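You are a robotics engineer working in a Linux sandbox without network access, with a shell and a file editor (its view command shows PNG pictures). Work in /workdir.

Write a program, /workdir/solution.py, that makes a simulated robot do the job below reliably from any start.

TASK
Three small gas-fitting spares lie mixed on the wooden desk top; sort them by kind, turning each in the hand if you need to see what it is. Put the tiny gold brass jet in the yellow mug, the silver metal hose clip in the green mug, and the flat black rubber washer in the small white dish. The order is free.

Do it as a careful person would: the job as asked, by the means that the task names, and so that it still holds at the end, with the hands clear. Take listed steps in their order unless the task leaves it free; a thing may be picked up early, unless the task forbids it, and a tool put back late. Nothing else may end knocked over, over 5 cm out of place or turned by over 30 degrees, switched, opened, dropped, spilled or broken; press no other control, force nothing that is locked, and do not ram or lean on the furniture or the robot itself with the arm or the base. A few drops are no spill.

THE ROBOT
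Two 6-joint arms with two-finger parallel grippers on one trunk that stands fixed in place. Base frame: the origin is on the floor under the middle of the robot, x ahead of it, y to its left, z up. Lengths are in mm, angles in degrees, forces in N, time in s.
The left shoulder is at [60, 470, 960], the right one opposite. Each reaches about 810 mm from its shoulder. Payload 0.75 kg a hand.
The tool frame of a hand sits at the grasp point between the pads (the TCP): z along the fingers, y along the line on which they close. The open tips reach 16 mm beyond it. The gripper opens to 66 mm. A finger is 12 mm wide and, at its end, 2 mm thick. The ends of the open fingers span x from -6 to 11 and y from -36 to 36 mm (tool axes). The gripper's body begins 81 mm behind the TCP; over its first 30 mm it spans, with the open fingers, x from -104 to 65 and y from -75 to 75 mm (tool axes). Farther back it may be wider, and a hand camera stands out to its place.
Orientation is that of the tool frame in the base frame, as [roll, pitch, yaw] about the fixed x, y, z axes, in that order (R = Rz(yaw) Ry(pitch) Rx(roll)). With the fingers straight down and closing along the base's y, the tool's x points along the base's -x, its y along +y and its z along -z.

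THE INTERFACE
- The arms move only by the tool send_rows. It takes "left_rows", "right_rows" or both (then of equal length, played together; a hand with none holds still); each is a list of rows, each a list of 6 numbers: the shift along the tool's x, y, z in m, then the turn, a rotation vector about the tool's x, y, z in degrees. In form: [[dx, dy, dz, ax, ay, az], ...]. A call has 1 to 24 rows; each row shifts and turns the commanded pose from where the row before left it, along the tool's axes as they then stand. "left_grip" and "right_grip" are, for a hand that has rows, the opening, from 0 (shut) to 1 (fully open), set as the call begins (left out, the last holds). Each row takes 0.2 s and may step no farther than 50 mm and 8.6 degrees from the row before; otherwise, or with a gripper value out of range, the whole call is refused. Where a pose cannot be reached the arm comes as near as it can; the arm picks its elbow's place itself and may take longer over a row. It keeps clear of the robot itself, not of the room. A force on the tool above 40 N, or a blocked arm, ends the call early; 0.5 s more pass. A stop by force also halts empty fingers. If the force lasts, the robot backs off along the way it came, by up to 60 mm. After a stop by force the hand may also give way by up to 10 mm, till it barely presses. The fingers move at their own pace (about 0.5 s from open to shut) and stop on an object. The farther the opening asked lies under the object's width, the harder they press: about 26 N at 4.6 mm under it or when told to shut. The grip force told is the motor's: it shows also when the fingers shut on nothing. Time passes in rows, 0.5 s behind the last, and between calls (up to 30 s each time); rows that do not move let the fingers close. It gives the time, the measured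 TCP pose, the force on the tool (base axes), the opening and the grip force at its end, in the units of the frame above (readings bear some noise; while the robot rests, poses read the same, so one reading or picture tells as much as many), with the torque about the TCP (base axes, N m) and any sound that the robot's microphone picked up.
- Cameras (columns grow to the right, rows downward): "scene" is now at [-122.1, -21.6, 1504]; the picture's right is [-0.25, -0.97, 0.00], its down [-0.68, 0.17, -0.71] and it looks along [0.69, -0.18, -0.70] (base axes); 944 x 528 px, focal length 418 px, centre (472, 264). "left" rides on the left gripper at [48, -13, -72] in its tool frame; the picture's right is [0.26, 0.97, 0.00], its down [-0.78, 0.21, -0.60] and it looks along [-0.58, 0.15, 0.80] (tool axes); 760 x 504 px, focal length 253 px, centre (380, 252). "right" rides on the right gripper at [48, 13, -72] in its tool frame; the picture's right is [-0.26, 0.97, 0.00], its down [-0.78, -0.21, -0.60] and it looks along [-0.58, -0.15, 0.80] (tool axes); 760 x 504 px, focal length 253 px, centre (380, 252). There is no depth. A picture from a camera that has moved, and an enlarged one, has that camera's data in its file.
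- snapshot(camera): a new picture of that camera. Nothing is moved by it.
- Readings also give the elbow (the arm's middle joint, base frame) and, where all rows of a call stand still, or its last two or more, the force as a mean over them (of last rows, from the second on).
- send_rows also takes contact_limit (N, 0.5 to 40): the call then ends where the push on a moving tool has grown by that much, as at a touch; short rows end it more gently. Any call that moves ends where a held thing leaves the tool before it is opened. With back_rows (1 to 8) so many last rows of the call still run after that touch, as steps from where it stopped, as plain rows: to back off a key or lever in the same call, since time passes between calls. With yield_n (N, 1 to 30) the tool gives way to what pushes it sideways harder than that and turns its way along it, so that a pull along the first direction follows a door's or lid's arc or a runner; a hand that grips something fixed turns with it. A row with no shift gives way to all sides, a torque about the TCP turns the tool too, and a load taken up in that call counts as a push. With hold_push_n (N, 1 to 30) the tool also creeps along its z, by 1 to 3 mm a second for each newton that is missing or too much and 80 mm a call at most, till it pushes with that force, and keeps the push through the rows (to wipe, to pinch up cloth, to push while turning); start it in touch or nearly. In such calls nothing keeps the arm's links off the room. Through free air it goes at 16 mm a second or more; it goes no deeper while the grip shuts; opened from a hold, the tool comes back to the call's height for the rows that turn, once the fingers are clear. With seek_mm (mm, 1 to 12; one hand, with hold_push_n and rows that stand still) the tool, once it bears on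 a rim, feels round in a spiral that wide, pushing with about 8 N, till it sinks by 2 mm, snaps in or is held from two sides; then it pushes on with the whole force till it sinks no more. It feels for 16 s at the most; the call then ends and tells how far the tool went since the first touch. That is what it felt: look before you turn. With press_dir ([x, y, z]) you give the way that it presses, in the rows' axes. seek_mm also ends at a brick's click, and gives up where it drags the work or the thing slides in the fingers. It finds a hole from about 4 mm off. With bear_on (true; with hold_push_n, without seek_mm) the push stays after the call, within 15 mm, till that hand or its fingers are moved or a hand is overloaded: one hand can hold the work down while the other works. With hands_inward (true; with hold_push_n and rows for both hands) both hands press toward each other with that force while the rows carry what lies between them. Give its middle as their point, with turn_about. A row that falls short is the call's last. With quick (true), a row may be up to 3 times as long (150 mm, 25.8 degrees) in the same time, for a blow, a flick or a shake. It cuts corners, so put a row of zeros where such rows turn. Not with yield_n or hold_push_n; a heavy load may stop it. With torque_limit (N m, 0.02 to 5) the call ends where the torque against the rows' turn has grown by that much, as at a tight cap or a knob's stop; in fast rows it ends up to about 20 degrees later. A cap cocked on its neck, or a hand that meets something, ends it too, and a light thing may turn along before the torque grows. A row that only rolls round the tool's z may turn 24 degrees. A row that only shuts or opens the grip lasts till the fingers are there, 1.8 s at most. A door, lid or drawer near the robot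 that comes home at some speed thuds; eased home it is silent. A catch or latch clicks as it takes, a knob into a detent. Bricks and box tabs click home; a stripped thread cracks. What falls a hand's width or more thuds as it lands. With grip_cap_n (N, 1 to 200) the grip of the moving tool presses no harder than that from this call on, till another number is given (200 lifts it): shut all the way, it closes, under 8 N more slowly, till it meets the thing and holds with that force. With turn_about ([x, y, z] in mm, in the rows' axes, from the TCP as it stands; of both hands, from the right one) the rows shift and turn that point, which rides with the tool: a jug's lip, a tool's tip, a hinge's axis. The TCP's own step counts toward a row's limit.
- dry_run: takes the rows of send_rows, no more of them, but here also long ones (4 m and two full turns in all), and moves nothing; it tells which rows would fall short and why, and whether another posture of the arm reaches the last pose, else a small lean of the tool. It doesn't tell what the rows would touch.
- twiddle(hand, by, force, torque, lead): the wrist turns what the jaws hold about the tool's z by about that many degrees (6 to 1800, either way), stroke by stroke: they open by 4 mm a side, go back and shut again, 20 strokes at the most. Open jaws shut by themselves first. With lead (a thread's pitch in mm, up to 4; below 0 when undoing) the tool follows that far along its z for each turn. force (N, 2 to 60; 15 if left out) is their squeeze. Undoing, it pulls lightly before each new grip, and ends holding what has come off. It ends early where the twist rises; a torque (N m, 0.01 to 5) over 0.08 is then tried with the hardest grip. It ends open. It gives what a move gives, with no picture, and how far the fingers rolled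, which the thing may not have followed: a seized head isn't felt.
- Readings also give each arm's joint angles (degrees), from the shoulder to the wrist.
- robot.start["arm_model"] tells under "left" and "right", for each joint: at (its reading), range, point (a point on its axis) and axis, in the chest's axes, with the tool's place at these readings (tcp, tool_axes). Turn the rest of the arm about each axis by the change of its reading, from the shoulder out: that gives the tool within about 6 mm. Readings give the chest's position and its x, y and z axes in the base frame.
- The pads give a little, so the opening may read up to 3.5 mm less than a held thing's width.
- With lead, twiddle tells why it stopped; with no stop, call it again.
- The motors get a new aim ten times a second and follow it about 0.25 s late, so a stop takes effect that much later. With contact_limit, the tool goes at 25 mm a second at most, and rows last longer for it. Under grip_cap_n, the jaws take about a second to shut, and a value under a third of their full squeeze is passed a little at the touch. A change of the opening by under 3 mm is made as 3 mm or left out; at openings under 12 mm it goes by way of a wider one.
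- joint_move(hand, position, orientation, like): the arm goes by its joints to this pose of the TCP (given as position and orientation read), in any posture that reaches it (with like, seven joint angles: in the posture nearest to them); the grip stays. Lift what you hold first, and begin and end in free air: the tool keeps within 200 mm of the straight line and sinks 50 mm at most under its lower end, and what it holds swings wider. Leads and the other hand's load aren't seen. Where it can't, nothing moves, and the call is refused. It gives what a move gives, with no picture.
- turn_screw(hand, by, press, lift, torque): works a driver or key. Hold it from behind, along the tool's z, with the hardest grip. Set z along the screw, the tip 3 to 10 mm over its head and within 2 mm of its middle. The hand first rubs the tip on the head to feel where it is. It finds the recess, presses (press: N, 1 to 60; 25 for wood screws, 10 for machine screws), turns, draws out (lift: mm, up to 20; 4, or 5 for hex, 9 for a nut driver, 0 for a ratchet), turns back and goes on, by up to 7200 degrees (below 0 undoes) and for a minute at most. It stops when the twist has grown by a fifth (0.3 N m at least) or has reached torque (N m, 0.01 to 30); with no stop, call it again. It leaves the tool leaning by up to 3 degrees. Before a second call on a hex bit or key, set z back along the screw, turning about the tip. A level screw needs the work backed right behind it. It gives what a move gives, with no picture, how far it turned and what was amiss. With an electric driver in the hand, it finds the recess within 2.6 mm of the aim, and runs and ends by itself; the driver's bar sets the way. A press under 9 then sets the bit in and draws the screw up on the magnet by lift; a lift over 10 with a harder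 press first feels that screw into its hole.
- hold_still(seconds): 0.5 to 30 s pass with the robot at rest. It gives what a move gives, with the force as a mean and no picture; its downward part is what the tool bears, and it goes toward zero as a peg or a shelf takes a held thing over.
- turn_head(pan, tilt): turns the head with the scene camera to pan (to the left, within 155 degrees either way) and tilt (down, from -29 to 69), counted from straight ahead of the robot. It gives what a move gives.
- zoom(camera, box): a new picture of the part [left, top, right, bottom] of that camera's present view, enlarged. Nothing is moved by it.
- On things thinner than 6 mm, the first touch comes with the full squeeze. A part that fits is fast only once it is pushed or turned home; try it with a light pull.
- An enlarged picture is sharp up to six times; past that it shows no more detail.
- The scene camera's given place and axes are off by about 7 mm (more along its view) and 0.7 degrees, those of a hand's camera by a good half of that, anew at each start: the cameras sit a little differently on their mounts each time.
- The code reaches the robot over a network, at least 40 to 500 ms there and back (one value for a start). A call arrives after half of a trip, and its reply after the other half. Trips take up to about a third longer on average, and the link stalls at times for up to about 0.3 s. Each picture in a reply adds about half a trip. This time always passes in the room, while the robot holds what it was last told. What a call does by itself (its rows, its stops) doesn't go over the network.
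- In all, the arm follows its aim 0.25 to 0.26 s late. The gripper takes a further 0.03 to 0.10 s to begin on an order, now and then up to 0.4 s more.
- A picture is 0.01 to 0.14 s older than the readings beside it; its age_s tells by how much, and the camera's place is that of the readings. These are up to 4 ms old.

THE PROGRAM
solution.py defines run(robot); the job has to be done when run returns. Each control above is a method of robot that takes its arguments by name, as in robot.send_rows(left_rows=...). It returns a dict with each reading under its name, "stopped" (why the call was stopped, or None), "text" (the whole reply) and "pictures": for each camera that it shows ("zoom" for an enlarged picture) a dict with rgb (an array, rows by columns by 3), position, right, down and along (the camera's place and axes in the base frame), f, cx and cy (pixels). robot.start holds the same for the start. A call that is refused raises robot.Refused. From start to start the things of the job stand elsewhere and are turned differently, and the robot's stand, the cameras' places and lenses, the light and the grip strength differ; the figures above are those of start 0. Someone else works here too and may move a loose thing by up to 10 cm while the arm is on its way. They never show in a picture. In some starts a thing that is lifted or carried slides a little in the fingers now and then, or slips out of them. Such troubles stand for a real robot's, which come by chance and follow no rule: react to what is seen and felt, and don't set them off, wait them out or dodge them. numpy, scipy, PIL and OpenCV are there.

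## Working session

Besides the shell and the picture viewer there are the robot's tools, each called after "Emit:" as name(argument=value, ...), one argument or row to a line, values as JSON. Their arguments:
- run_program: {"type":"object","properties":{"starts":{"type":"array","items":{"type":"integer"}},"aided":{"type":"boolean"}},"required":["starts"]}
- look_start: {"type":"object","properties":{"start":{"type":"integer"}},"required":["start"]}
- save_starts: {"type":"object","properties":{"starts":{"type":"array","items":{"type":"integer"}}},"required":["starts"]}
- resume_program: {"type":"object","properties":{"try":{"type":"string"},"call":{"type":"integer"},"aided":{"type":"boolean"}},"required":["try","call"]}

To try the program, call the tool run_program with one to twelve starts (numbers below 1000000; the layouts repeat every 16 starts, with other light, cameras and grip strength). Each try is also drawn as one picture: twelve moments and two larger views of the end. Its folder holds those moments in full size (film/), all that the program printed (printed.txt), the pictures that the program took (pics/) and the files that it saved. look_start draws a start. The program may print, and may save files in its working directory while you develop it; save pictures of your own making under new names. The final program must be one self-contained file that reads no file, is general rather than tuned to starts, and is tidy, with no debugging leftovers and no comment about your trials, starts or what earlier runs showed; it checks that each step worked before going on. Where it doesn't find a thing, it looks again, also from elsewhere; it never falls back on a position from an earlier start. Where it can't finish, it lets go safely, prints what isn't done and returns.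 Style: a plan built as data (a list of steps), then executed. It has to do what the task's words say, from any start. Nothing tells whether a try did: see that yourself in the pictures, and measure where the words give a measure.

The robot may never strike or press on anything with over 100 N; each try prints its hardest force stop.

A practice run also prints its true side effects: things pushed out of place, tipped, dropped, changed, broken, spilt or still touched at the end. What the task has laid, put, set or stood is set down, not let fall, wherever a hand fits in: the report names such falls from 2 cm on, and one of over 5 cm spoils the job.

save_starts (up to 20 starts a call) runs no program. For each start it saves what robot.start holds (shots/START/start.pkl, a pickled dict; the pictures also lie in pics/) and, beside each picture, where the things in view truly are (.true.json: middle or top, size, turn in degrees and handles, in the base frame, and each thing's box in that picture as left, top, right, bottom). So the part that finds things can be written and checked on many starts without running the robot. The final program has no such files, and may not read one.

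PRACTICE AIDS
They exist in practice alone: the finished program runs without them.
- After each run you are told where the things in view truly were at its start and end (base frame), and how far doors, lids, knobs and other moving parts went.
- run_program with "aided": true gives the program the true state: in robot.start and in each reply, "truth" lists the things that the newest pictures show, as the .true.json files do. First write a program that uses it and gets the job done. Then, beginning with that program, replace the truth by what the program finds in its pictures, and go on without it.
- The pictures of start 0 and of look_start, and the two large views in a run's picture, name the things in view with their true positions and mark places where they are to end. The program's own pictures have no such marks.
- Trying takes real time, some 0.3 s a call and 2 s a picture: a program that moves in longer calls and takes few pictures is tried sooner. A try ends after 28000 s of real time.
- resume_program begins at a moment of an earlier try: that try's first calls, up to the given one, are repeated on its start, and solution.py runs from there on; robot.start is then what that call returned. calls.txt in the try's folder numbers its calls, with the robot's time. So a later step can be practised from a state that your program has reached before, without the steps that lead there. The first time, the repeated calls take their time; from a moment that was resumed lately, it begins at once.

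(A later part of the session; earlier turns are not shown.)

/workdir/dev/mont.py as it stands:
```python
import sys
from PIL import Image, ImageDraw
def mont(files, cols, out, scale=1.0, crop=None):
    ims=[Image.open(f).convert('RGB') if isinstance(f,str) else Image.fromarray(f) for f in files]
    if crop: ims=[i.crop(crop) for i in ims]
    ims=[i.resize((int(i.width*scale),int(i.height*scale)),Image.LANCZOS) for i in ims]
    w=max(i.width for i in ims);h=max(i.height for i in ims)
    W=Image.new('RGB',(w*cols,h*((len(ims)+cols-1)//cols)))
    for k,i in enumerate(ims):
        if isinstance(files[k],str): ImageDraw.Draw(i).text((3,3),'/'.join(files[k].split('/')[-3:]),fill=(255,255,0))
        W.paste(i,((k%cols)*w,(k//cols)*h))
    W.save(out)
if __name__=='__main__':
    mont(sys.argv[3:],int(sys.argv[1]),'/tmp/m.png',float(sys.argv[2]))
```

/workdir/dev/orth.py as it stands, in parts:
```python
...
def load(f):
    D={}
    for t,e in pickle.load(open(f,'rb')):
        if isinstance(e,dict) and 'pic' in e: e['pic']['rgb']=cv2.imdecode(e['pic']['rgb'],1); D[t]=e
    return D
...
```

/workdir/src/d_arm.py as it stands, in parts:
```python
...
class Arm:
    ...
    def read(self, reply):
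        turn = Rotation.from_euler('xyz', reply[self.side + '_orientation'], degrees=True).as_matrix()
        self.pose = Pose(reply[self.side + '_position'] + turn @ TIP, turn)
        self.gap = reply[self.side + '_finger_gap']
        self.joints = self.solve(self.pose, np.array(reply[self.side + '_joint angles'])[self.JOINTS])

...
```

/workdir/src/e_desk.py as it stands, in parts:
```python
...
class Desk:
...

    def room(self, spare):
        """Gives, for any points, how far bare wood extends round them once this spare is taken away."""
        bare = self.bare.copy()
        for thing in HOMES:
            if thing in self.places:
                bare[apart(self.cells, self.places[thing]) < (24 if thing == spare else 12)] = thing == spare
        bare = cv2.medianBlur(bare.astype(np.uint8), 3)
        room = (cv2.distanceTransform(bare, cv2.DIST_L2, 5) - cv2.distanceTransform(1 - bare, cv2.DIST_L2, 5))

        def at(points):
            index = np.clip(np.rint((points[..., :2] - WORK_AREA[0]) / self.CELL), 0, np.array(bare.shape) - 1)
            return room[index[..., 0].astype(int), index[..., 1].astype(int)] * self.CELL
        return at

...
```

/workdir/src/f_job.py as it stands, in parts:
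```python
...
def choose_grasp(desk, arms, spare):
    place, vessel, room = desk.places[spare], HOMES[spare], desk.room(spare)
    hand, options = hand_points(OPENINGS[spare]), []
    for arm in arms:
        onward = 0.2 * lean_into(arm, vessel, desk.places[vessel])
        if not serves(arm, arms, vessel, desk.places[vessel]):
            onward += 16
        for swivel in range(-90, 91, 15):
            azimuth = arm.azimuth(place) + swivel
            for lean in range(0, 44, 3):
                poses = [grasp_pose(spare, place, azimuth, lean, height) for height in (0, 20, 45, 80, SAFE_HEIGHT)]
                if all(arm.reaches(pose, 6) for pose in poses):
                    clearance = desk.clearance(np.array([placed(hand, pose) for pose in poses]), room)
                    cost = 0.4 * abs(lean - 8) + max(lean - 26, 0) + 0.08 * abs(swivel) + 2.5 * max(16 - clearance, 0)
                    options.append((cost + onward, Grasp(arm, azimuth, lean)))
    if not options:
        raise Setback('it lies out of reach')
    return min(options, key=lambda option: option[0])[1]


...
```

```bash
    _note('  move#%d' % (len(_LOG) - 1), s.side[0], 'to', pose.tip, 'd', pose.tip - p0, 'off', s.pose.tip - pose.tip, 'rot', rotation_vector(s.pose.turn @ pose.turn.T), 'gap', s.gap, 'F', np.array(_LOG[-1][2][s.side + '_ft_force']), 'lag', np.array2string(s.command - s.joints, precision=2))
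Arm.move = _m
_search = search
def search(view, thing, places, step):
    r = _search(view, thing, places, step); _note('  search', thing.name, r.place, '%.2f' % r.match); return r
_measure = measure
def measure(view, thing, place, tilt=4.0):
    r = _measure(view, thing, place, tilt); _note('  measure', thing.name, r.place, np.degrees(r.axis[:2]), '%.2f' % r.match); return r
_ce = camera_error
def camera_error(*a):
    r = _ce(*a); _note('  lens', r[0], '%.2f' % r[1]); return r
_cg = choose_grasp
def choose_grasp(desk, arms, spare):
    g = _cg(desk, arms, spare); P = np.array([placed(hand_points(OPENINGS[spare]), grasp_pose(spare, desk.places[spare], g.azimuth, g.lean, h)) for h in (0, 20, 45, 80)])
    _note('  GRASP', g.arm.side, 'swivel %.0f lean %.0f clear %.1f' % (g.azimuth - g.arm.azimuth(desk.places[spare]), g.lean, desk.clearance(P, desk.room(spare))), 'handles', [int(np.degrees(np.arctan2(h[1], h[0]))) for h in desk.handles.values()]); return g
_cr = choose_release
def choose_release(desk, arm, vessel, lean):
    e, d = _cr(desk, arm, vessel, lean); _note('  RELEASE lean %.0f' % np.degrees(np.arccos(-d.turn[2, 2])), 'entry', e.tip - desk.places[vessel], 'deep', d.tip - desk.places[vessel]); return e, d
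def _traced(f):
    def g(sorter, spare):
        _note('==', f.__name__, spare.name, 'call', len(_LOG) - 1, 't', sorter.robot.t)
        try: return f(sorter, spare)
        except Setback as e: _note('!! SETBACK', e); raise
    return g
PLAN = [Step(_traced(a), s) for a, s in PLAN]
_run = run
def run(robot):
    rec = _Rec(robot); t = _tm.process_time()
    try: _run(rec)
    except Exception: print(_tb.format_exc()[-900:])
    print('calls', rec.n, 'pics', sum(bool(l[2]['pictures']) for l in _LOG), 'cpu %.0f' % (_tm.process_time() - t))
    _pk.dump(_LOG, open('log.pkl', 'wb')); open('notes.txt', 'w').write('\n'.join(_NOTES) + '\n')
E
cat > build.sh <<'E'
#!/bin/sh
cd /workdir; cat src/*.py > dev/main.py
if [ "$1" = final ]; then cp dev/main.py solution.py; else cat dev/main.py dev/wrap.py > solution.py; fi
python3 -c "import ast;ast.parse(open('/workdir/solution.py').read())"
E
chmod +x build.sh; ./build.sh
cat > dev/t9.py <<'E'
import sys,pickle,time; sys.path.insert(0,'dev')
from orth import load, mont
from t1 import truth
exec(open('solution.py').read())
class R: start=pickle.load(open('shots/11/start.pkl','rb'))
arms=[Arm(R,s) for s in ('left','right')]
for a in arms: print(a.joints,a.forward(a.joints)[0].tip-a.pose.tip,a.lens.place)
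for f in ('runs/006_start1/log.pkl','runs/006_start11/log.pkl'):
    D=load(f);v=View(D['scenezoom']['pic']);t=time.time();d=Desk(v,800);d.add(v,HOMES);print(time.time()-t)
    for sp in HOMES:
        t=time.time();g=choose_grasp(d,arms,sp);a=g.arm;t1=time.time()
        a.load=TIP+cylinder(np.zeros(3),11,3)@posture(g.azimuth,g.lean);a.gap=OPENINGS[sp]-18
        choose_release(d,a,HOMES[sp],g.lean);_note(t1-t,time.time()-t1, d.way_to(a,d.places[sp],d.places[HOMES[sp]],75,d.room(sp)),d.free_spot(arms,d.room(sp)))
print('\n'.join(_NOTES))
E
python3 dev/t9.py
```

```text
[ 60.4  17.4  62.6   0.1 100.8  60.4] [-0.  0. -0.] [ 48.3 -13.  -72. ]
[59.9 12.4 69.9  0.  98.4 59.7] [-0. -0.  0.] [ 47.8  13.9 -73. ]
3.034583330154419
2.9776782989501953
  search white dish [545.3  79.4 800. ] 0.94
  search yellow mug [592.9 -40.3 800. ] 0.90
  search green mug [ 518.6 -157.1  800. ] 0.82
  search rubber washer [470.9 111.7 800. ] 0.95
  search brass jet [424.3 -89.  800. ] 0.72
  search hose clip [488.6 -69.2 800. ] 0.61
  GRASP left swivel 0 lean 9 clear 17.1 handles [0, 174]
  RELEASE lean 12 entry [ 0.   0.  49.5] deep [0.  0.  5.5]
0.14324617385864258 0.07403779029846191 (array([474., 106., 800.]), array([475.1, 105.6, 800. ])) [420.  -2. 800.]
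  GRASP right swivel -75 lean 9 clear 14.3 handles [0, 174]
  RELEASE lean 31 entry [-11.2  -9.  109. ] deep [ 4.7  3.8 75. ]
0.16685271263122559 0.694533109664917 (array([474., -20., 800.]), array([519. , -27.7, 800. ])) [420.  -2. 800.]
  GRASP right swivel -60 lean 24 clear 12.6 handles [0, 174]
  RELEASE lean 5 entry [ -6.   -4.1 109. ] deep [-3.2 -2.2 71. ]
0.12432456016540527 0.5259637832641602 (array([474., -92., 800.]), array([476.2, -95.2, 800. ])) [420.  -2. 800.]
  search white dish [589.2  46.8 800. ] 0.94
  search yellow mug [640.2 -53.9 800. ] 0.92
  search green mug [ 630.5 -163.8  800. ] 0.88
  search rubber washer [501.4  95.5 800. ] 0.96
  search brass jet [ 560.2 -118.9  800. ] 0.74
  search hose clip [562.5 -41.9 800. ] 0.33
  GRASP left swivel 0 lean 9 clear 32.5 handles [0, 0]
  RELEASE lean 31 entry [ 9.4 -7.5 49.5] deep [ 9.4 -7.5  5.5]
0.12225890159606934 0.07600545883178711 (array([510.,  88., 800.]), array([522.7,  81.4, 800. ])) [465.  -2. 800.]
  GRASP right swivel -45 lean 15 clear 17.1 handles [0, 0]
  RELEASE lean 40 entry [-14.4 -10.3 109. ] deep [ 3.3  2.4 83. ]
0.10679936408996582 0.8077423572540283 (array([ 564., -110.,  800.]), array([579.8, -98.4, 800. ])) [465.  -2. 800.]
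  GRASP right swivel -15 lean 24 clear 18.5 handles [0, 0]
  RELEASE lean 22 entry [ -5.   -2.7 109. ] deep [ 8.5  4.6 71. ]
0.08038496971130371 0.5934176445007324 (array([564., -56., 800.]), array([ 591.1, -100. ,  800. ])) [465.  -2. 800.]
```

```bash
cd /workdir; python3 - <<'E'
s=open('src/e_desk.py').read()
s=s.replace('''    def room(self, spare):
        """Gives, for any points, how far bare wood extends round them once this spare is taken away."""
''','''    def room(self, spare, past_edge=False):
        """Gives, for any points, how far bare wood extends round them once this spare is taken away."""
''').replace('''        room = (cv2.distanceTransform(bare, cv2.DIST_L2, 5) - cv2.distanceTransform(1 - bare, cv2.DIST_L2, 5))
''','''        if past_edge:
            bare[np.cumsum(bare, 0) < 3] = 1
        room = cv2.distanceTransform(bare, cv2.DIST_L2, 5) - cv2.distanceTransform(1 - bare, cv2.DIST_L2, 5)
''')
open('src/e_desk.py','w').write(s)
s=open('src/f_job.py').read()
s=s.replace("HOMES[spare], desk.room(spare)\n","HOMES[spare], desk.room(spare, past_edge=True)\n")
open('src/f_job.py','w').write(s)
s=open('dev/wrap.py').read()
s=s.replace("desk.room(spare))","desk.room(spare, True))")
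open('dev/wrap.py','w').write(s)
E
./build.sh; python3 dev/t9.py | grep GRASP
```

```text
  GRASP left swivel 0 lean 9 clear 17.1 handles [0, 174]
  GRASP right swivel -75 lean 9 clear 18.1 handles [0, 174]
  GRASP right swivel -60 lean 24 clear 12.6 handles [0, 174]
  GRASP left swivel 0 lean 9 clear 32.5 handles [0, 0]
  GRASP right swivel -45 lean 15 clear 17.1 handles [0, 0]
  GRASP right swivel -15 lean 24 clear 18.5 handles [0, 0]
```

Emit:
run_program(
  starts=[2],
  aided=true,
)

```text
start 2: the program ran to its end; ended at 885 s after 522 calls; force stops 0; side effects: none; picture: runs/007_start2/film.png
truly, at the start (base frame, mm): brass jet middle [421.0, -126.0, 806.0], turned 81.0 degrees; mug middle [608.0, -40.0, 847.0], turned 0.0 degrees; hose clip middle [416.0, -221.0, 804.0], turned -66.0 degrees; mug middle [598.0, -150.0, 847.0], turned 0.0 degrees; gas washer middle [426.0, 140.0, 801.0], turned -4.0 degrees; small dish middle [471.0, 59.0, 818.0], turned 161.0 degrees; calculator equals key middle [518.0, 202.0, 825.0], slid to -0.0 (shut 0.0, open 3.0); calculator zero key middle [516.0, 231.0, 825.0], slid to -0.0 (shut 0.0, open 3.0); calculator plus key middle [549.0, 175.0, 825.0], slid to -0.0 (shut 0.0, open 3.0); calculator clear key middle [514.0, 259.0, 825.0], slid to -0.0 (shut 0.0, open 3.0); calculator nine key middle [547.0, 204.0, 825.0], slid to -0.0 (shut 0.0, open 3.0); calculator eight key middle [545.0, 233.0, 825.0], slid to -0.0 (shut 0.0, open 3.0); calculator minus key middle [578.0, 177.0, 825.0], slid to -0.0 (shut 0.0, open 3.0); calculator seven key middle [543.0, 261.0, 825.0], slid to -0.0 (shut 0.0, open 3.0); calculator six key middle [575.0, 206.0, 825.0], slid to -0.0 (shut 0.0, open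 3.0); calculator five key middle [573.0, 235.0, 825.0], slid to -0.0 (shut 0.0, open 3.0)
truly, at the end (base frame, mm): mug middle [607.0, -40.0, 847.0], turned 0.0 degrees; hose clip middle [416.0, -221.0, 804.0], turned -66.0 degrees; mug middle [598.0, -150.0, 847.0], turned 0.0 degrees; gas washer middle [422.0, 265.0, 801.0], turned -6.0 degrees; small dish middle [471.0, 59.0, 818.0], turned 161.0 degrees; calculator clear key middle [514.0, 259.0, 825.0], slid to -0.0 (shut 0.0, open 3.0); calculator zero key middle [516.0, 231.0, 825.0], slid to -0.0 (shut 0.0, open 3.0); calculator equals key middle [518.0, 202.0, 825.0], slid to -0.0 (shut 0.0, open 3.0); calculator seven key middle [543.0, 261.0, 825.0], slid to -0.0 (shut 0.0, open 3.0); garlic roll middle [508.0, -491.0, 823.0]; gas receipt middle [530.0, -300.0, 800.0], its own corners [[469.0, -360.0, 800.0], [567.0, -378.0, 800.0], [591.0, -240.0, 800.0], [493.0, -222.0, 800.0]], 100% lying open; calculator eight key middle [545.0, 233.0, 825.0], slid to -0.0 (shut 0.0, open 3.0); calculator nine key middle [547.0, 204.0, 825.0], slid to -0.0 (shut 0.0, open 3.0); calculator four key middle [571.0, 264.0, 825.0], slid to -0.0 (shut 0.0, open 3.0); calculator five key middle [573.0, 235.0, 825.0], slid to -0.0 (shut 0.0, open 3.0); calculator plus key middle [549.0, 175.0, 825.0], slid to -0.0 (shut 0.0, open 3.0)
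truly, parts that move: calculator equals key slides from 0 (shut) to 3 (open) mm: -0 at the start, -0 to -0 on the way, -0 at the end; calculator zero key slides from 0 (shut) to 3 (open) mm: -0 at the start, -0 to -0 on the way, -0 at the end; calculator plus key slides from 0 (shut) to 3 (open) mm: -0 at the start, -0 to -0 on the way, -0 at the end; calculator clear key slides from 0 (shut) to 3 (open) mm: -0 at the start, -0 to -0 on the way, -0 at the end; calculator nine key slides from 0 (shut) to 3 (open) mm: -0 at the start, -0 to -0 on the way, -0 at the end; calculator eight key slides from 0 (shut) to 3 (open) mm: -0 at the start, -0 to -0 on the way, -0 at the end; calculator minus key slides from 0 (shut) to 3 (open) mm: -0 at the start, -0 to -0 on the way, -0 at the end; calculator seven key slides from 0 (shut) to 3 (open) mm: -0 at the start, -0 to -0 on the way, -0 at the end
rubber washer: the white dish is not where it was
hose clip: the hand camera does not show it
rubber washer: the white dish is not where it was
hose clip: the hand camera does not show it
rubber washer: the white dish is not where it was
hose clip: something on the desk was moved
rubber washer: the white dish is not where it was
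hose clip: the hand camera does not show it
rubber washer: the white dish is not where it was
hose clip: the hand camera does not show it
rubber washer: the white dish is not where it was
hose clip: the hand camera does not show it
rubber washer: the white dish is not where it was
hose clip: the hand camera does not show it
NOT DONE: rubber washer into the white dish
Done: brass jet into the yellow mug
NOT DONE: hose clip into the green mug
calls 522 pics 189 cpu 135
```

```bash
cd /workdir; sed -n 1,135p runs/007_start2/notes.txt | cut -c1-200
```

```text
== locate rubber washer call 0 t 0
  move#1 l to [ 260.   338.4 1074.9] d [ -4.  235.4  10.2] off [-4.2  4.5  2.5] rot [-0.7 -0.6  0.4] gap 66.0 F [ 9.3 -8.   5.7] lag [ 0.43 -0.3  -0.03 -0.5   0.48 -0.05]
  move#3 r to [ 260.  -338.4 1074.9] d [   5.8 -212.2    8.8] off [-1.8 -5.3  1.6] rot [ 0.1 -0.7 -0.2] gap 66.0 F [9.7 7.8 5.4] lag [ 0.36 -0.73  0.14 -0.37  0.54  0.14]
  [pic call 6 snapshot]
  [pic call 7 zoom]
  search white dish [471.9  79.5 800. ] 0.96
  search yellow mug [589.1 -18.  800. ] 0.90
  search green mug [ 579.6 -126.1  800. ] 0.89
  search rubber washer [428.7 159.5 800. ] 0.96
  search brass jet [ 424.2 -104.2  800. ] 0.74
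  search hose clip [ 419.9 -197.9  800. ] 0.35
  GRASP left swivel 0 lean 9 clear 24.0 handles [0, 0]
== approach rubber washer call 7 t 9.2
  move#8 l to [410.4 174.9 927. ] d [ 153.3 -165.3 -144.8] off [-0.6  1.4 -6. ] rot [ 0.9  0.2 -0.1] gap 37.0 F [-12.   10.5  -2.1] lag [-0.   -0.16 -0.9   0.02 -0.34 -0.37]
  [pic call 9 zoom]
  search rubber washer [428.7 159.5 800. ] 0.96
  [pic call 10 zoom]
  lens [ 1.  -1.2 -3.4] 0.48
  search rubber washer [426.1 149.8 800. ] 0.94
  move#11 l to [409.5 163.8 912. ] d [ -0.3 -12.6  -9. ] off [ 0.8  1.5 -1.1] rot [ 0.3 -0.4 -0. ] gap 37.0 F [-8.8  9.   0.1] lag [ 0.01  0.   -1.16  0.11 -0.02  0.11]
  move#12 l to [414. 160. 875.] d [  3.7  -5.2 -35.9] off [-0.7  1.1 -1.5] rot [ 0.3  0.1 -0.5] gap 37.0 F [ 1.6 -3.   6.5] lag [ 0.04 -0.1   0.01  0.15 -0.16  0.08]
  [pic call 13 zoom]
  lens [ 3.  -1.  -6.9] 0.46
  search rubber washer [426.9 147.1 800. ] 0.94
  move#14 l to [418.8 153.8 842. ] d [  5.5  -7.2 -31.5] off [-0.3 -0.7  0.3] rot [-0.1  0.1  0.1] gap 37.0 F [-11.2  11.5   1.8] lag [-0.03 -0.09 -1.01  0.02 -0.22  0.05]
  [pic call 15 zoom]
  lens [ 1.1 -1.2 -3.1] 0.70
  search rubber washer [426.5 145.6 800. ] 0.93
  move#16 l to [421.3 150.  818. ] d [  2.8  -3.2 -24.3] off [-0.5  1.4 -1.3] rot [0.1 0.  0.1] gap 37.0 F [ 1.4 -0.4  6. ] lag [ 0.02 -0.06 -0.28  0.03 -0.01 -0.08]
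  [pic call 17 zoom]
  lens [ 1.1 -1.2 -3. ] 0.77
  search rubber washer [427.  144.7 800. ] 0.93
== land rubber washer call 17 t 26.0
  [pic call 18 zoom]
  lens [ 1.1 -1.2 -3. ] 0.77
  search rubber washer [427.2 144.6 800. ] 0.93
  measure rubber washer [428.2 144.  798.6] [ 0.4 -0.3] 0.92
  move#19 l to [424.2 147.1 811. ] d [ 3.4 -4.3 -5.7] off [ 0.9 -0.4 -0.2] rot [0.  0.1 0.2] gap 37.0 F [-12.8  11.1   3.3] lag [ 0.03 -0.29 -0.72  0.   -0.3  -0.1 ]
  move#20 l to [424.2 147.1 807.5] d [-0.9  0.4 -3.3] off [ 1.2 -0.7  1.9] rot [-0.2 -0.1  0.2] gap 37.0 F [ 3.8 -3.6  6.8] lag [ 0.05 -0.17  0.04  0.02 -0.39 -0.21]
  move#21 l to [424.2 147.1 804. ] d [-1.2  0.7 -5.4] off [ 1.3 -1.   2.4] rot [-0.2 -0.1  0.2] gap 37.0 F [ 2.9 -2.8  6.9] lag [ 0.03 -0.15  0.13  0.02 -0.5  -0.23]
  move#22 l to [424.2 147.1 800.5] d [-1.3  1.  -5.9] off [ 1.5 -1.2  1.6] rot [-0.2 -0.1  0.2] gap 37.0 F [ 3.  -2.6  5.3] lag [ 0.03 -0.28  0.18  0.02 -0.42 -0.24]
  move#23 l to [424.2 147.1 797. ] d [-1.5  1.2 -5.1] off [ 1.  -0.8  2.8] rot [-0.1 -0.   0.2] gap 37.1 F [-2.   2.3 10.7] lag [ 0.02 -0.1   0.13  0.02 -0.65 -0.24]
  move#24 l to [424.2 147.1 793.5] d [-1.   0.8 -6.3] off [ 1.2 -0.9  6.2] rot [-0.1 -0.   0.3] gap 37.0 F [-5.1  4.1 15.1] lag [ 0.03  0.24  0.3   0.04 -1.16 -0.34]
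  [pic call 26 zoom]
  lens [ 0.9 -1.2 -3.1] 0.71
  search rubber washer [426.9 143.9 800. ] 0.90
== grip rubber washer call 26 t 38.4
  move#28 l to [425.1 145.3 825. ] d [ 0.  0. 25.] off [ -4.    3.4 -16.5] rot [1.4 1.5 0. ] gap 19.2 F [ -1.4   2.6 -10.7] lag [-0.01 -2.62 -0.73  0.16  0.27 -0.23]
== carry rubber washer call 28 t 42.4
  move#29 l to [421.1 148.8 857.5] d [ 0.  0. 49.] off [-1.8  0.5 -3.9] rot [ 0.1  0.3 -0. ] gap 19.2 F [-1.7  0.9 -9.8] lag [-0.02 -2.43 -1.18 -0.11  0.67 -0.06]
  move#30 l to [418.2 144.4 857.5] d [-1.1 -4.9  3.9] off [ 1.4 -0.6  1.9] rot [-0.2 -0.2  0.1] gap 19.2 F [ 12.6 -12.8  -2.8] lag [ 0.05 -2.29 -0.03  0.07 -0.24 -0.19]
  move#31 l to [425.5 133.1 857.5] d [  5.9 -10.8  -1.9] off [ 0.5 -0.9  1.6] rot [ 0.2  0.1 -0.1] gap 19.2 F [ 13.2 -11.9  -4.7] lag [-0.01 -2.31  0.42  0.1  -0.93 -0.14]
  [pic call 32 snapshot]
  search white dish [463.   69.4 800. ] 0.52
  [pic call 33 zoom]
  search white dish [471.5  79.5 800. ] 0.98
  search yellow mug [589.1 -18.  800. ] 0.90
  search green mug [ 579.8 -126.2  800. ] 0.89
  move#34 l to [418.2 126.4 857.5] d [-7.9 -5.8 -1.6] off [ 1.4 -0.1  1.2] rot [ 0.  -0.1 -0. ] gap 19.2 F [-12.1  12.4  -0.1] lag [ 0.08 -0.25 -0.84 -0.01  0.45  0.01]
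  move#35 l to [417.5 127.3 857.5] d [-2.1  1.  -1.2] off [ 0.2 -0.  -0.1] rot [-0.2 -0.1 -0.2] gap 19.2 F [ 13.8 -12.   -4.4] lag [ 0.19 -2.3   0.18 -0.86 -0.43  1.02]
  [pic call 36 snapshot]
  search white dish [591.3  54.6 800. ] 0.48
  [pic call 37 zoom]
  search white dish [471.6  79.2 800. ] 0.98
  search yellow mug [589.2 -18.  800. ] 0.90
  search green mug [ 579.5 -126.1  800. ] 0.89
  move#38 l to [417.7 127.3 857.5] d [0.  0.  0.1] off [-0.1  0.3  0.3] rot [-0.1 -0.1 -0. ] gap 19.2 F [ 9.8 -9.3 -4.5] lag [ 0.18 -2.17 -0.04 -0.73 -0.15  0.91]
  move#39 l to [418.2 126.4 857.5] d [ 0.7 -1.2 -0.3] off [-1.3 -0.6  1.2] rot [ 0.2  0.1 -0.3] gap 19.2 F [-13.6  12.1  -0.8] lag [ 0.13 -0.14 -0.74 -0.    0.01  0.16]
  move#40 l to [417.6 127.2 857.5] d [ 0.7  1.4 -1.2] off [ 0.4  0.2 -0.2] rot [-0.  -0.1  0.3] gap 19.2 F [ 13.2 -11.7  -4.2] lag [ 0.05 -2.33  0.15  0.31 -0.35 -0.34]
  [pic call 41 snapshot]
  search white dish [593.7  53.  800. ] 0.48
  [pic call 42 zoom]
  search white dish [471.5  79.1 800. ] 0.98
  search yellow mug [589.2 -18.  800. ] 0.90
  search green mug [ 579.7 -126.1  800. ] 0.89
  move#43 l to [418.  127.4 857.5] d [0.  0.  0.2] off [-0.4  0.2 -0.1] rot [ 0.1 -0.1  0. ] gap 19.2 F [10.3 -8.6 -4.7] lag [ 0.03 -2.26  0.05  0.39 -0.33 -0.26]
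  move#44 l to [418.2 126.4 857.5] d [ 0.6 -1.2  0.1] off [-1.1 -1.9 -1.1] rot [-0.2 -0.1 -0.2] gap 19.2 F [-12.6  11.2   0.4] lag [-0.05 -0.27 -0.9   0.2   0.54 -0.15]
  move#45 l to [417.6 127.1 857.5] d [0.6 2.6 1.1] off [ 0.1 -0.2 -1.1] rot [-0.1  0.2  0.1] gap 19.2 F [ 11.9 -12.   -4.9] lag [ 0.08 -2.52  0.23 -0.75 -0.34  0.63]
  [pic call 46 snapshot]
  search white dish [591.6  53.8 800. ] 0.48
  [pic call 47 zoom]
  search white dish [471.5  79.2 800. ] 0.98
  search yellow mug [589.2 -18.  800. ] 0.90
  search green mug [ 579.7 -126.1  800. ] 0.89
!! SETBACK the white dish is not where it was
  move#48 l to [418.2 270.4 855. ] d [  0.4 143.5  -1.4] off [1.8 2.4 0.6] rot [ 0.5 -0.3 -0.5] gap 19.2 F [-14.1   7.2  -1.3] lag [ 0.14 -0.25 -0.73  0.07  0.3   0.16]
  move#49 l to [418.2 270.4 855. ] d [-1.8 -2.4 -0.6] off [-0.2  0.6 -0.8] rot [-0.2  0.1  0.3] gap 19.2 F [ 3.1 -1.7  6.4] lag [ 0.32 -0.26  0.05 -0.01 -0.16  0.42]
  move#50 l to [418.2 270.4 812. ] d [  0.2  -0.6 -42.2] off [-0.4 -1.6 -0.5] rot [ 0.2  0.1 -0.4] gap 19.2 F [ 0.7 -1.   5.8] lag [ 0.04 -0.48  0.36  0.17 -0.45  0.11]
  move#51 l to [418.2 270.4 808.5] d [ 0.4  1.6 -3. ] off [-0.4 -1.9  1.4] rot [-0.1 -0.2 -0.2] gap 19.2 F [ 3.2 -2.7  7.2] lag [-0.16 -0.25  0.31  0.16 -0.4  -0.  ]
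  move#52 l to [418.2 270.4 805. ] d [ 0.4  1.9 -4.9] off [-0.9 -1.3  0.4] rot [-0.  -0.1  0. ] gap 19.2 F [ 0.8 -1.5  6.6] lag [-0.13 -0.31  0.18  0.21 -0.3  -0.2 ]
  move#53 l to [418.2 270.4 801.5] d [ 0.9  1.3 -3.9] off [-0.7 -1.6  0.8] rot [-0.  -0.1  0. ] gap 19.2 F [ 2.3 -1.9  6.9] lag [-0.15 -0.3   0.15  0.21 -0.4  -0.23]
  move#54 l to [418.2 270.4 798. ] d [ 0.7  1.6 -4.3] off [-0.3 -1.6  2. ] rot [-0.1 -0.3  0.1] gap 19.2 F [ 4.  -2.9 12.5] lag [-0.13 -0.11  0.23  0.24 -0.34 -0.33]
  move#55 l to [418.2 270.4 794.5] d [ 0.3  1.6 -5.5] off [ 0.3 -2.   4.9] rot [-0.5 -0.4  0.1] gap 19.2 F [-5.7  1.3 14.4] lag [-0.03  0.32  0.09 -0.12 -0.46  0.05]
== locate brass jet call 57 t 86.6
  move#58 l to [417.3 266.  937. ] d [  0.    0.  137.4] off [-1.3 -0.7  2.2] rot [-0.2  0.   0.1] gap 37.2 F [ -0.1   1.  -10.9] lag [ 0.21 -2.15 -0.76 -0.25  0.1   0.29]
  move#59 l to [ 260.   338.4 1074.9] d [-156.    73.1  135.7] off [-2.1  2.3  2.9] rot [-0.3 -1.   0.2] gap 37.2 F [ 1.8 -0.2 -9.3] lag [ 0.15 -1.   -1.17  0.08  0.35  0.03]
  [pic call 60 zoom]
  search white dish [471.8  79.6 800. ] 0.96
  search yellow mug [589.1 -18.1 800. ] 0.90
  search green mug [ 579.5 -126.1  800. ] 0.89
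  search rubber washer [421.3 284.4 800. ] 0.96
  search brass jet [ 423.9 -104.2  800. ] 0.75
  search hose clip [ 419.9 -197.8  800. ] 0.36
  GRASP right swivel 0 lean 9 clear 40.6 handles [0, 0]
== approach brass jet call 60 t 92.5
  move#61 r to [ 406.7 -121.5  927. ] d [ 148.5  219.1 -145.9] off [-0.4  0.  -5.2] rot [-0.5  0.4 -0.2] gap 30.0 F [-11.3 -11.8  -0.5] lag [ 0.11 -0.22 -0.57 -0.05 -0.51 -0.22]
  [pic call 62 zoom]
  search brass jet [ 423.9 -104.2  800. ] 0.74
  [pic call 63 zoom]
  lens [-8.9 -0.7  1.2] 0.91
  search brass jet [ 420.1 -127.2  800. ] 0.70
  move#64 r to [ 404.6 -142.8  912. ] d [ -1.7 -21.3  -9.8] off [ -2.8   1.2 -14.1] rot [-1.1  1.   0.3] gap 30.0 F [14.8 14.  -2.5] lag [-0.16 -2.63  0.19  0.09 -0.26 -0.29]
  move#65 r to [ 404.6 -142.8  912. ] d [ 2.8 -1.2 14.1] off [-1.6 -1.2 -2.7] rot [-0.6  0.6  0.3] gap 30.0 F [ 0.8  1.6 -8.4] lag [-0.1  -2.63 -0.54  0.03  0.    0.07]
  move#66 r to [ 408.7 -138.6  875. ] d [  5.8   5.4 -34.3] off [ 0.3 -0.5 -1.1] rot [-0.1  0.4 -0.3] gap 30.0 F [1.4 1.5 5.9] lag [ 0.05 -0.41  0.54 -0.14 -0.74  0.19]
  [pic call 67 zoom]
  lens [-8.9 -0.7  1.1] 0.90
  search brass jet [ 421.  -127.1  800. ] 0.73
  move#68 r to [ 413.3 -134.8  842. ] d [  4.2   4.3 -31.9] off [-0.4 -0.8 -1. ] rot [-0.1 -0.4  0.1] gap 30.0 F [2.2 0.8 5.5] lag [ 0.04 -0.18 -0.06 -0.07 -0.08 -0.15]
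  [pic call 69 zoom]
  lens [-8.9 -0.7  0.9] 0.87
  search brass jet [ 421.4 -126.9  800. ] 0.77
  move#70 r to [ 416.4 -131.9  818. ] d [  3.5   3.7 -23. ] off [-0.4  0.2  0.1] rot [ 0.1 -0.1  0.1] gap 30.0 F [-6.5 -7.   4.1] lag [-0.14 -0.13 -0.69  0.01 -0.04  0.01]
  [pic call 71 zoom]
  lens [-8.8 -0.7  0.9] 0.88
  search brass jet [ 421.5 -127.1  800. ] 0.81
== land brass jet call 71 t 111.9
  move#72 r to [ 418.5 -130.1  811. ] d [ 2.5  1.6 -7.1] off [-1.3 -0.5 -1. ] rot [-0.3  0.3 -0.2] gap 30.0 F [-10.9  -9.3   3.8] lag [-0.21 -0.26 -0.62  0.09 -0.39 -0.05]
  move#73 r to [ 418.5 -130.1  811. ] d [1.3 0.5 1. ] off [0.3 0.2 0. ] rot [-0.1  0.1 -0.1] gap 30.0 F [ 0.7  0.  -8.7] lag [-0.19 -2.67 -0.44  0.03 -0.53 -0.07]
  move#74 r to [ 418.5 -130.1  807.5] d [-0.3 -0.2 -3.5] off [ 1.9 -0.2  0.5] rot [ 0.1 -0.2 -0.1] gap 30.0 F [1.9 2.1 6.1] lag [-0.07 -0.28  0.2   0.12 -0.41 -0.06]
  move#75 r to [ 418.5 -130.1  804. ] d [-1.9  0.2 -4. ] off [ 0.9 -0.1  0.8] rot [ 0.1 -0.2 -0.1] gap 30.0 F [1.6 0.7 6. ] lag [ 0.09 -0.14  0.02  0.15 -0.36 -0.16]
  move#76 r to [ 418.5 -130.1  800.5] d [-0.9  0.1 -4.3] off [ 0.9 -0.3  1.2] rot [ 0.  -0.1 -0.1] gap 30.0 F [0.  0.9 5.7] lag [ 0.11 -0.14  0.12  0.15 -0.56 -0.14]
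  move#77 r to [ 418.5 -130.1  797. ] d [-0.9  0.3 -4.7] off [0.7 0.4 3.7] rot [ 0.1 -0.3 -0.1] gap 29.8 F [ 0.9 -1.  12.9] lag [ 0.03  0.19  0.05  0.16 -0.62 -0.23]
  [pic call 79 zoom]
  lens [-8.8 -0.7  0.8] 0.71
  search brass jet [ 421.1 -126.7  800.8] 0.82
```

```bash
cd /workdir; grep -n -A7 "== approach hose" runs/007_start2/notes.txt | cut -c1-120 | head -30;  grep -A200 "== grip brass" runs/007_start2/notes.txt | cut -c1-130 | sed -n 1,26p
cat > dev/pics.py <<'E'
import sys,pickle,cv2; sys.path.insert(0,'/workdir/dev')
from mont import mont
L=pickle.load(open(f'/workdir/runs/{sys.argv[1]}/log.pkl','rb'))
if isinstance(L,dict): L=L['log']
ims=[cv2.imdecode(list(L[int(i)][2]['pictures'].values())[0]['rgb'],1) for i in sys.argv[4:]]
mont(ims,int(sys.argv[2]),'/tmp/m.png',float(sys.argv[3]))
E
n=$(grep -A7 "== approach hose" runs/007_start2/notes.txt | grep "pic call" | sed -n 2p | awk '{print $3}'); python3 dev/pics.py 007_start2 2 0.9 32 36 $n 10
```

```text
168:== approach hose clip call 96 t 155.2
169-  move#97 r to [ 400.4 -212.5  927. ] d [ 144.2  128.6 -153.6] off [1.5 0.3 7. ] rot [ 0.3 -0.6 -0. ] gap 39.0 F [-1
170-  [pic call 98 zoom]
171-  search hose clip [ 419.7 -198.1  800. ] 0.36
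172-  [pic call 99 zoom]
173-  lens [-8.8 -0.7  1.1] 0.91
174-  search hose clip [ 401.2 -211.3  800. ] 0.17
175-!! SETBACK the hand camera does not show it
--
279:== approach hose clip call 155 t 251.6
280-  move#156 l to [489.  161.1 927. ] d [ 228.8 -179.7 -153.3] off [-1.  -1.9 -2.6] rot [ 0.2  0.1 -0.1] gap 40.2 F [-
281-  [pic call 157 zoom]
282-  search hose clip [499.  166.7 800. ] 0.29
283-  [pic call 158 zoom]
284-  lens [ 3.1 -2.8 -7.4] 0.33
285-  search hose clip [503.4 157.2 800. ] 0.30
286-!! SETBACK the hand camera does not show it
--
416:== approach hose clip call 230 t 386.3
417-  move#231 r to [ 648.8 -332.8  927. ] d [ 389.8    6.2 -151. ] off [-0.5  2.1  2.5] rot [ 0.  -0.2  0.4] gap 39.0 F
418-  [pic call 232 zoom]
419-  search hose clip [ 756.8 -345.4  800. ] 0.30
420-!! SETBACK something on the desk was moved
421-== locate rubber washer call 232 t 391.1
422-  move#233 r to [ 648.3 -330.7  937. ] d [0.  0.  7.5] off [-2.8 -1.8 -6.9] rot [-0.2  1.  -0.1] gap 39.0 F [-10.5  
423-  move#234 r to [ 260.  -338.4 1074.9] d [-385.5   -6.   144.8] off [-0.7  0.9  0.9] rot [ 0.4 -0.7 -0.3] gap 39.0 F
--
548:== approach hose clip call 302 t 513.6
549-  move#303 l to [512.4 268.6 927. ] d [ 254.6  -71.2 -151.4] off [ 1.  -3.3 -0.1] rot [-0.3 -0.7 -0.4] gap 37.2 F [-
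550-  [pic call 304 zoom]
== grip brass jet call 79 t 122.7
  move#81 r to [ 419.3 -129.5  825.8] d [ 0.  0. 25.] off [-0.6 -0.3 -0. ] rot [0.1 0.1 0. ] gap 10.8 F [ 1.4 -0.2 -9.2] lag [-0.0
== carry brass jet call 81 t 126.7
  move#82 r to [ 418.7 -129.8  917.8] d [ 0.  0. 92.] off [-0.5 -0.5  0.1] rot [ 0.1 -0.1  0. ] gap 10.8 F [ 1.3  1.2 -8.3] lag [-
  move#83 r to [489.2 -96.5 917.8] d [71.  33.8 -0.1] off [2.2 0.3 0.8] rot [ 0.1 -0.3  0.1] gap 10.8 F [-14.8 -11.1   0.2] lag [-
  move#84 r to [521.1 -78.1 917.8] d [29.7 18.  -0.8] off [ 0.6 -0.6 -4.8] rot [-0.   0.4 -0. ] gap 10.8 F [4.  4.9 5.7] lag [ 0.0
  [pic call 85 snapshot]
  search yellow mug [587.4 -41.9 800.8] 0.60
  measure yellow mug [586.9 -43.3 802.1] [0.8 2.5] 0.61
== put brass jet call 85 t 133.4
  RELEASE lean 34 entry [-11.7 -10.  109. ] deep [ 3.6  3.1 79. ]
  move#86 r to [576.4 -49.3 917. ] d [54.7 29.4  4. ] off [-0.5  0.2 -1.6] rot [-0.4  0.3  0.2] gap 10.8 F [-21.1 -15.8  -2.4] lag
  [pic call 87 snapshot]
  search yellow mug [590.4 -41.3 802. ] 0.69
  measure yellow mug [588.7 -42.  799.5] [1.8 0.9] 0.73
  move#88 r to [579.9 -50.5 908.5] d [ 3.9 -1.4 -6.9] off [ 0.4 -0.4 -0.9] rot [-0.2 -0.  -0.2] gap 10.8 F [5.  4.2 5. ] lag [-0.0
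  move#89 r to [595.3 -37.4 878.5] d [ 15.   13.6 -29.1] off [-0.1 -1.6  2.1] rot [-0.1 -0.2 -0.2] gap 10.8 F [-23.1 -17.7  -1.5] 
  [pic call 90 snapshot]
  search yellow mug [592.2 -40.2 799.5] 0.54
  move#92 r to [579.9 -50.5 908.5] d [-14.3 -10.9  33.5] off [ 0.8  0.8 -9.8] rot [-0.4  0.6 -0.2] gap 19.8 F [19.6 16.1 -3. ] lag
== confirm brass jet call 92 t 147.4
== locate hose clip call 93 t 148.8
  move#94 r to [581.1 -50.6 937. ] d [ 0.   0.  38.1] off [ -1.6  -0.9 -12.5] rot [-0.7  0.7  0.2] gap 0.0 F [ 1.5  1.6 -8. ] lag 
  move#95 r to [ 260.  -338.4 1074.9] d [-319.5 -286.9  150.4] off [-3.9 -2.7  5.7] rot [ 0.7 -1.1 -0.2] gap 0.0 F [6.8 5.5 2.4] l
  [pic call 96 zoom]
  search white dish [471.9  79.6 800. ] 0.96
```

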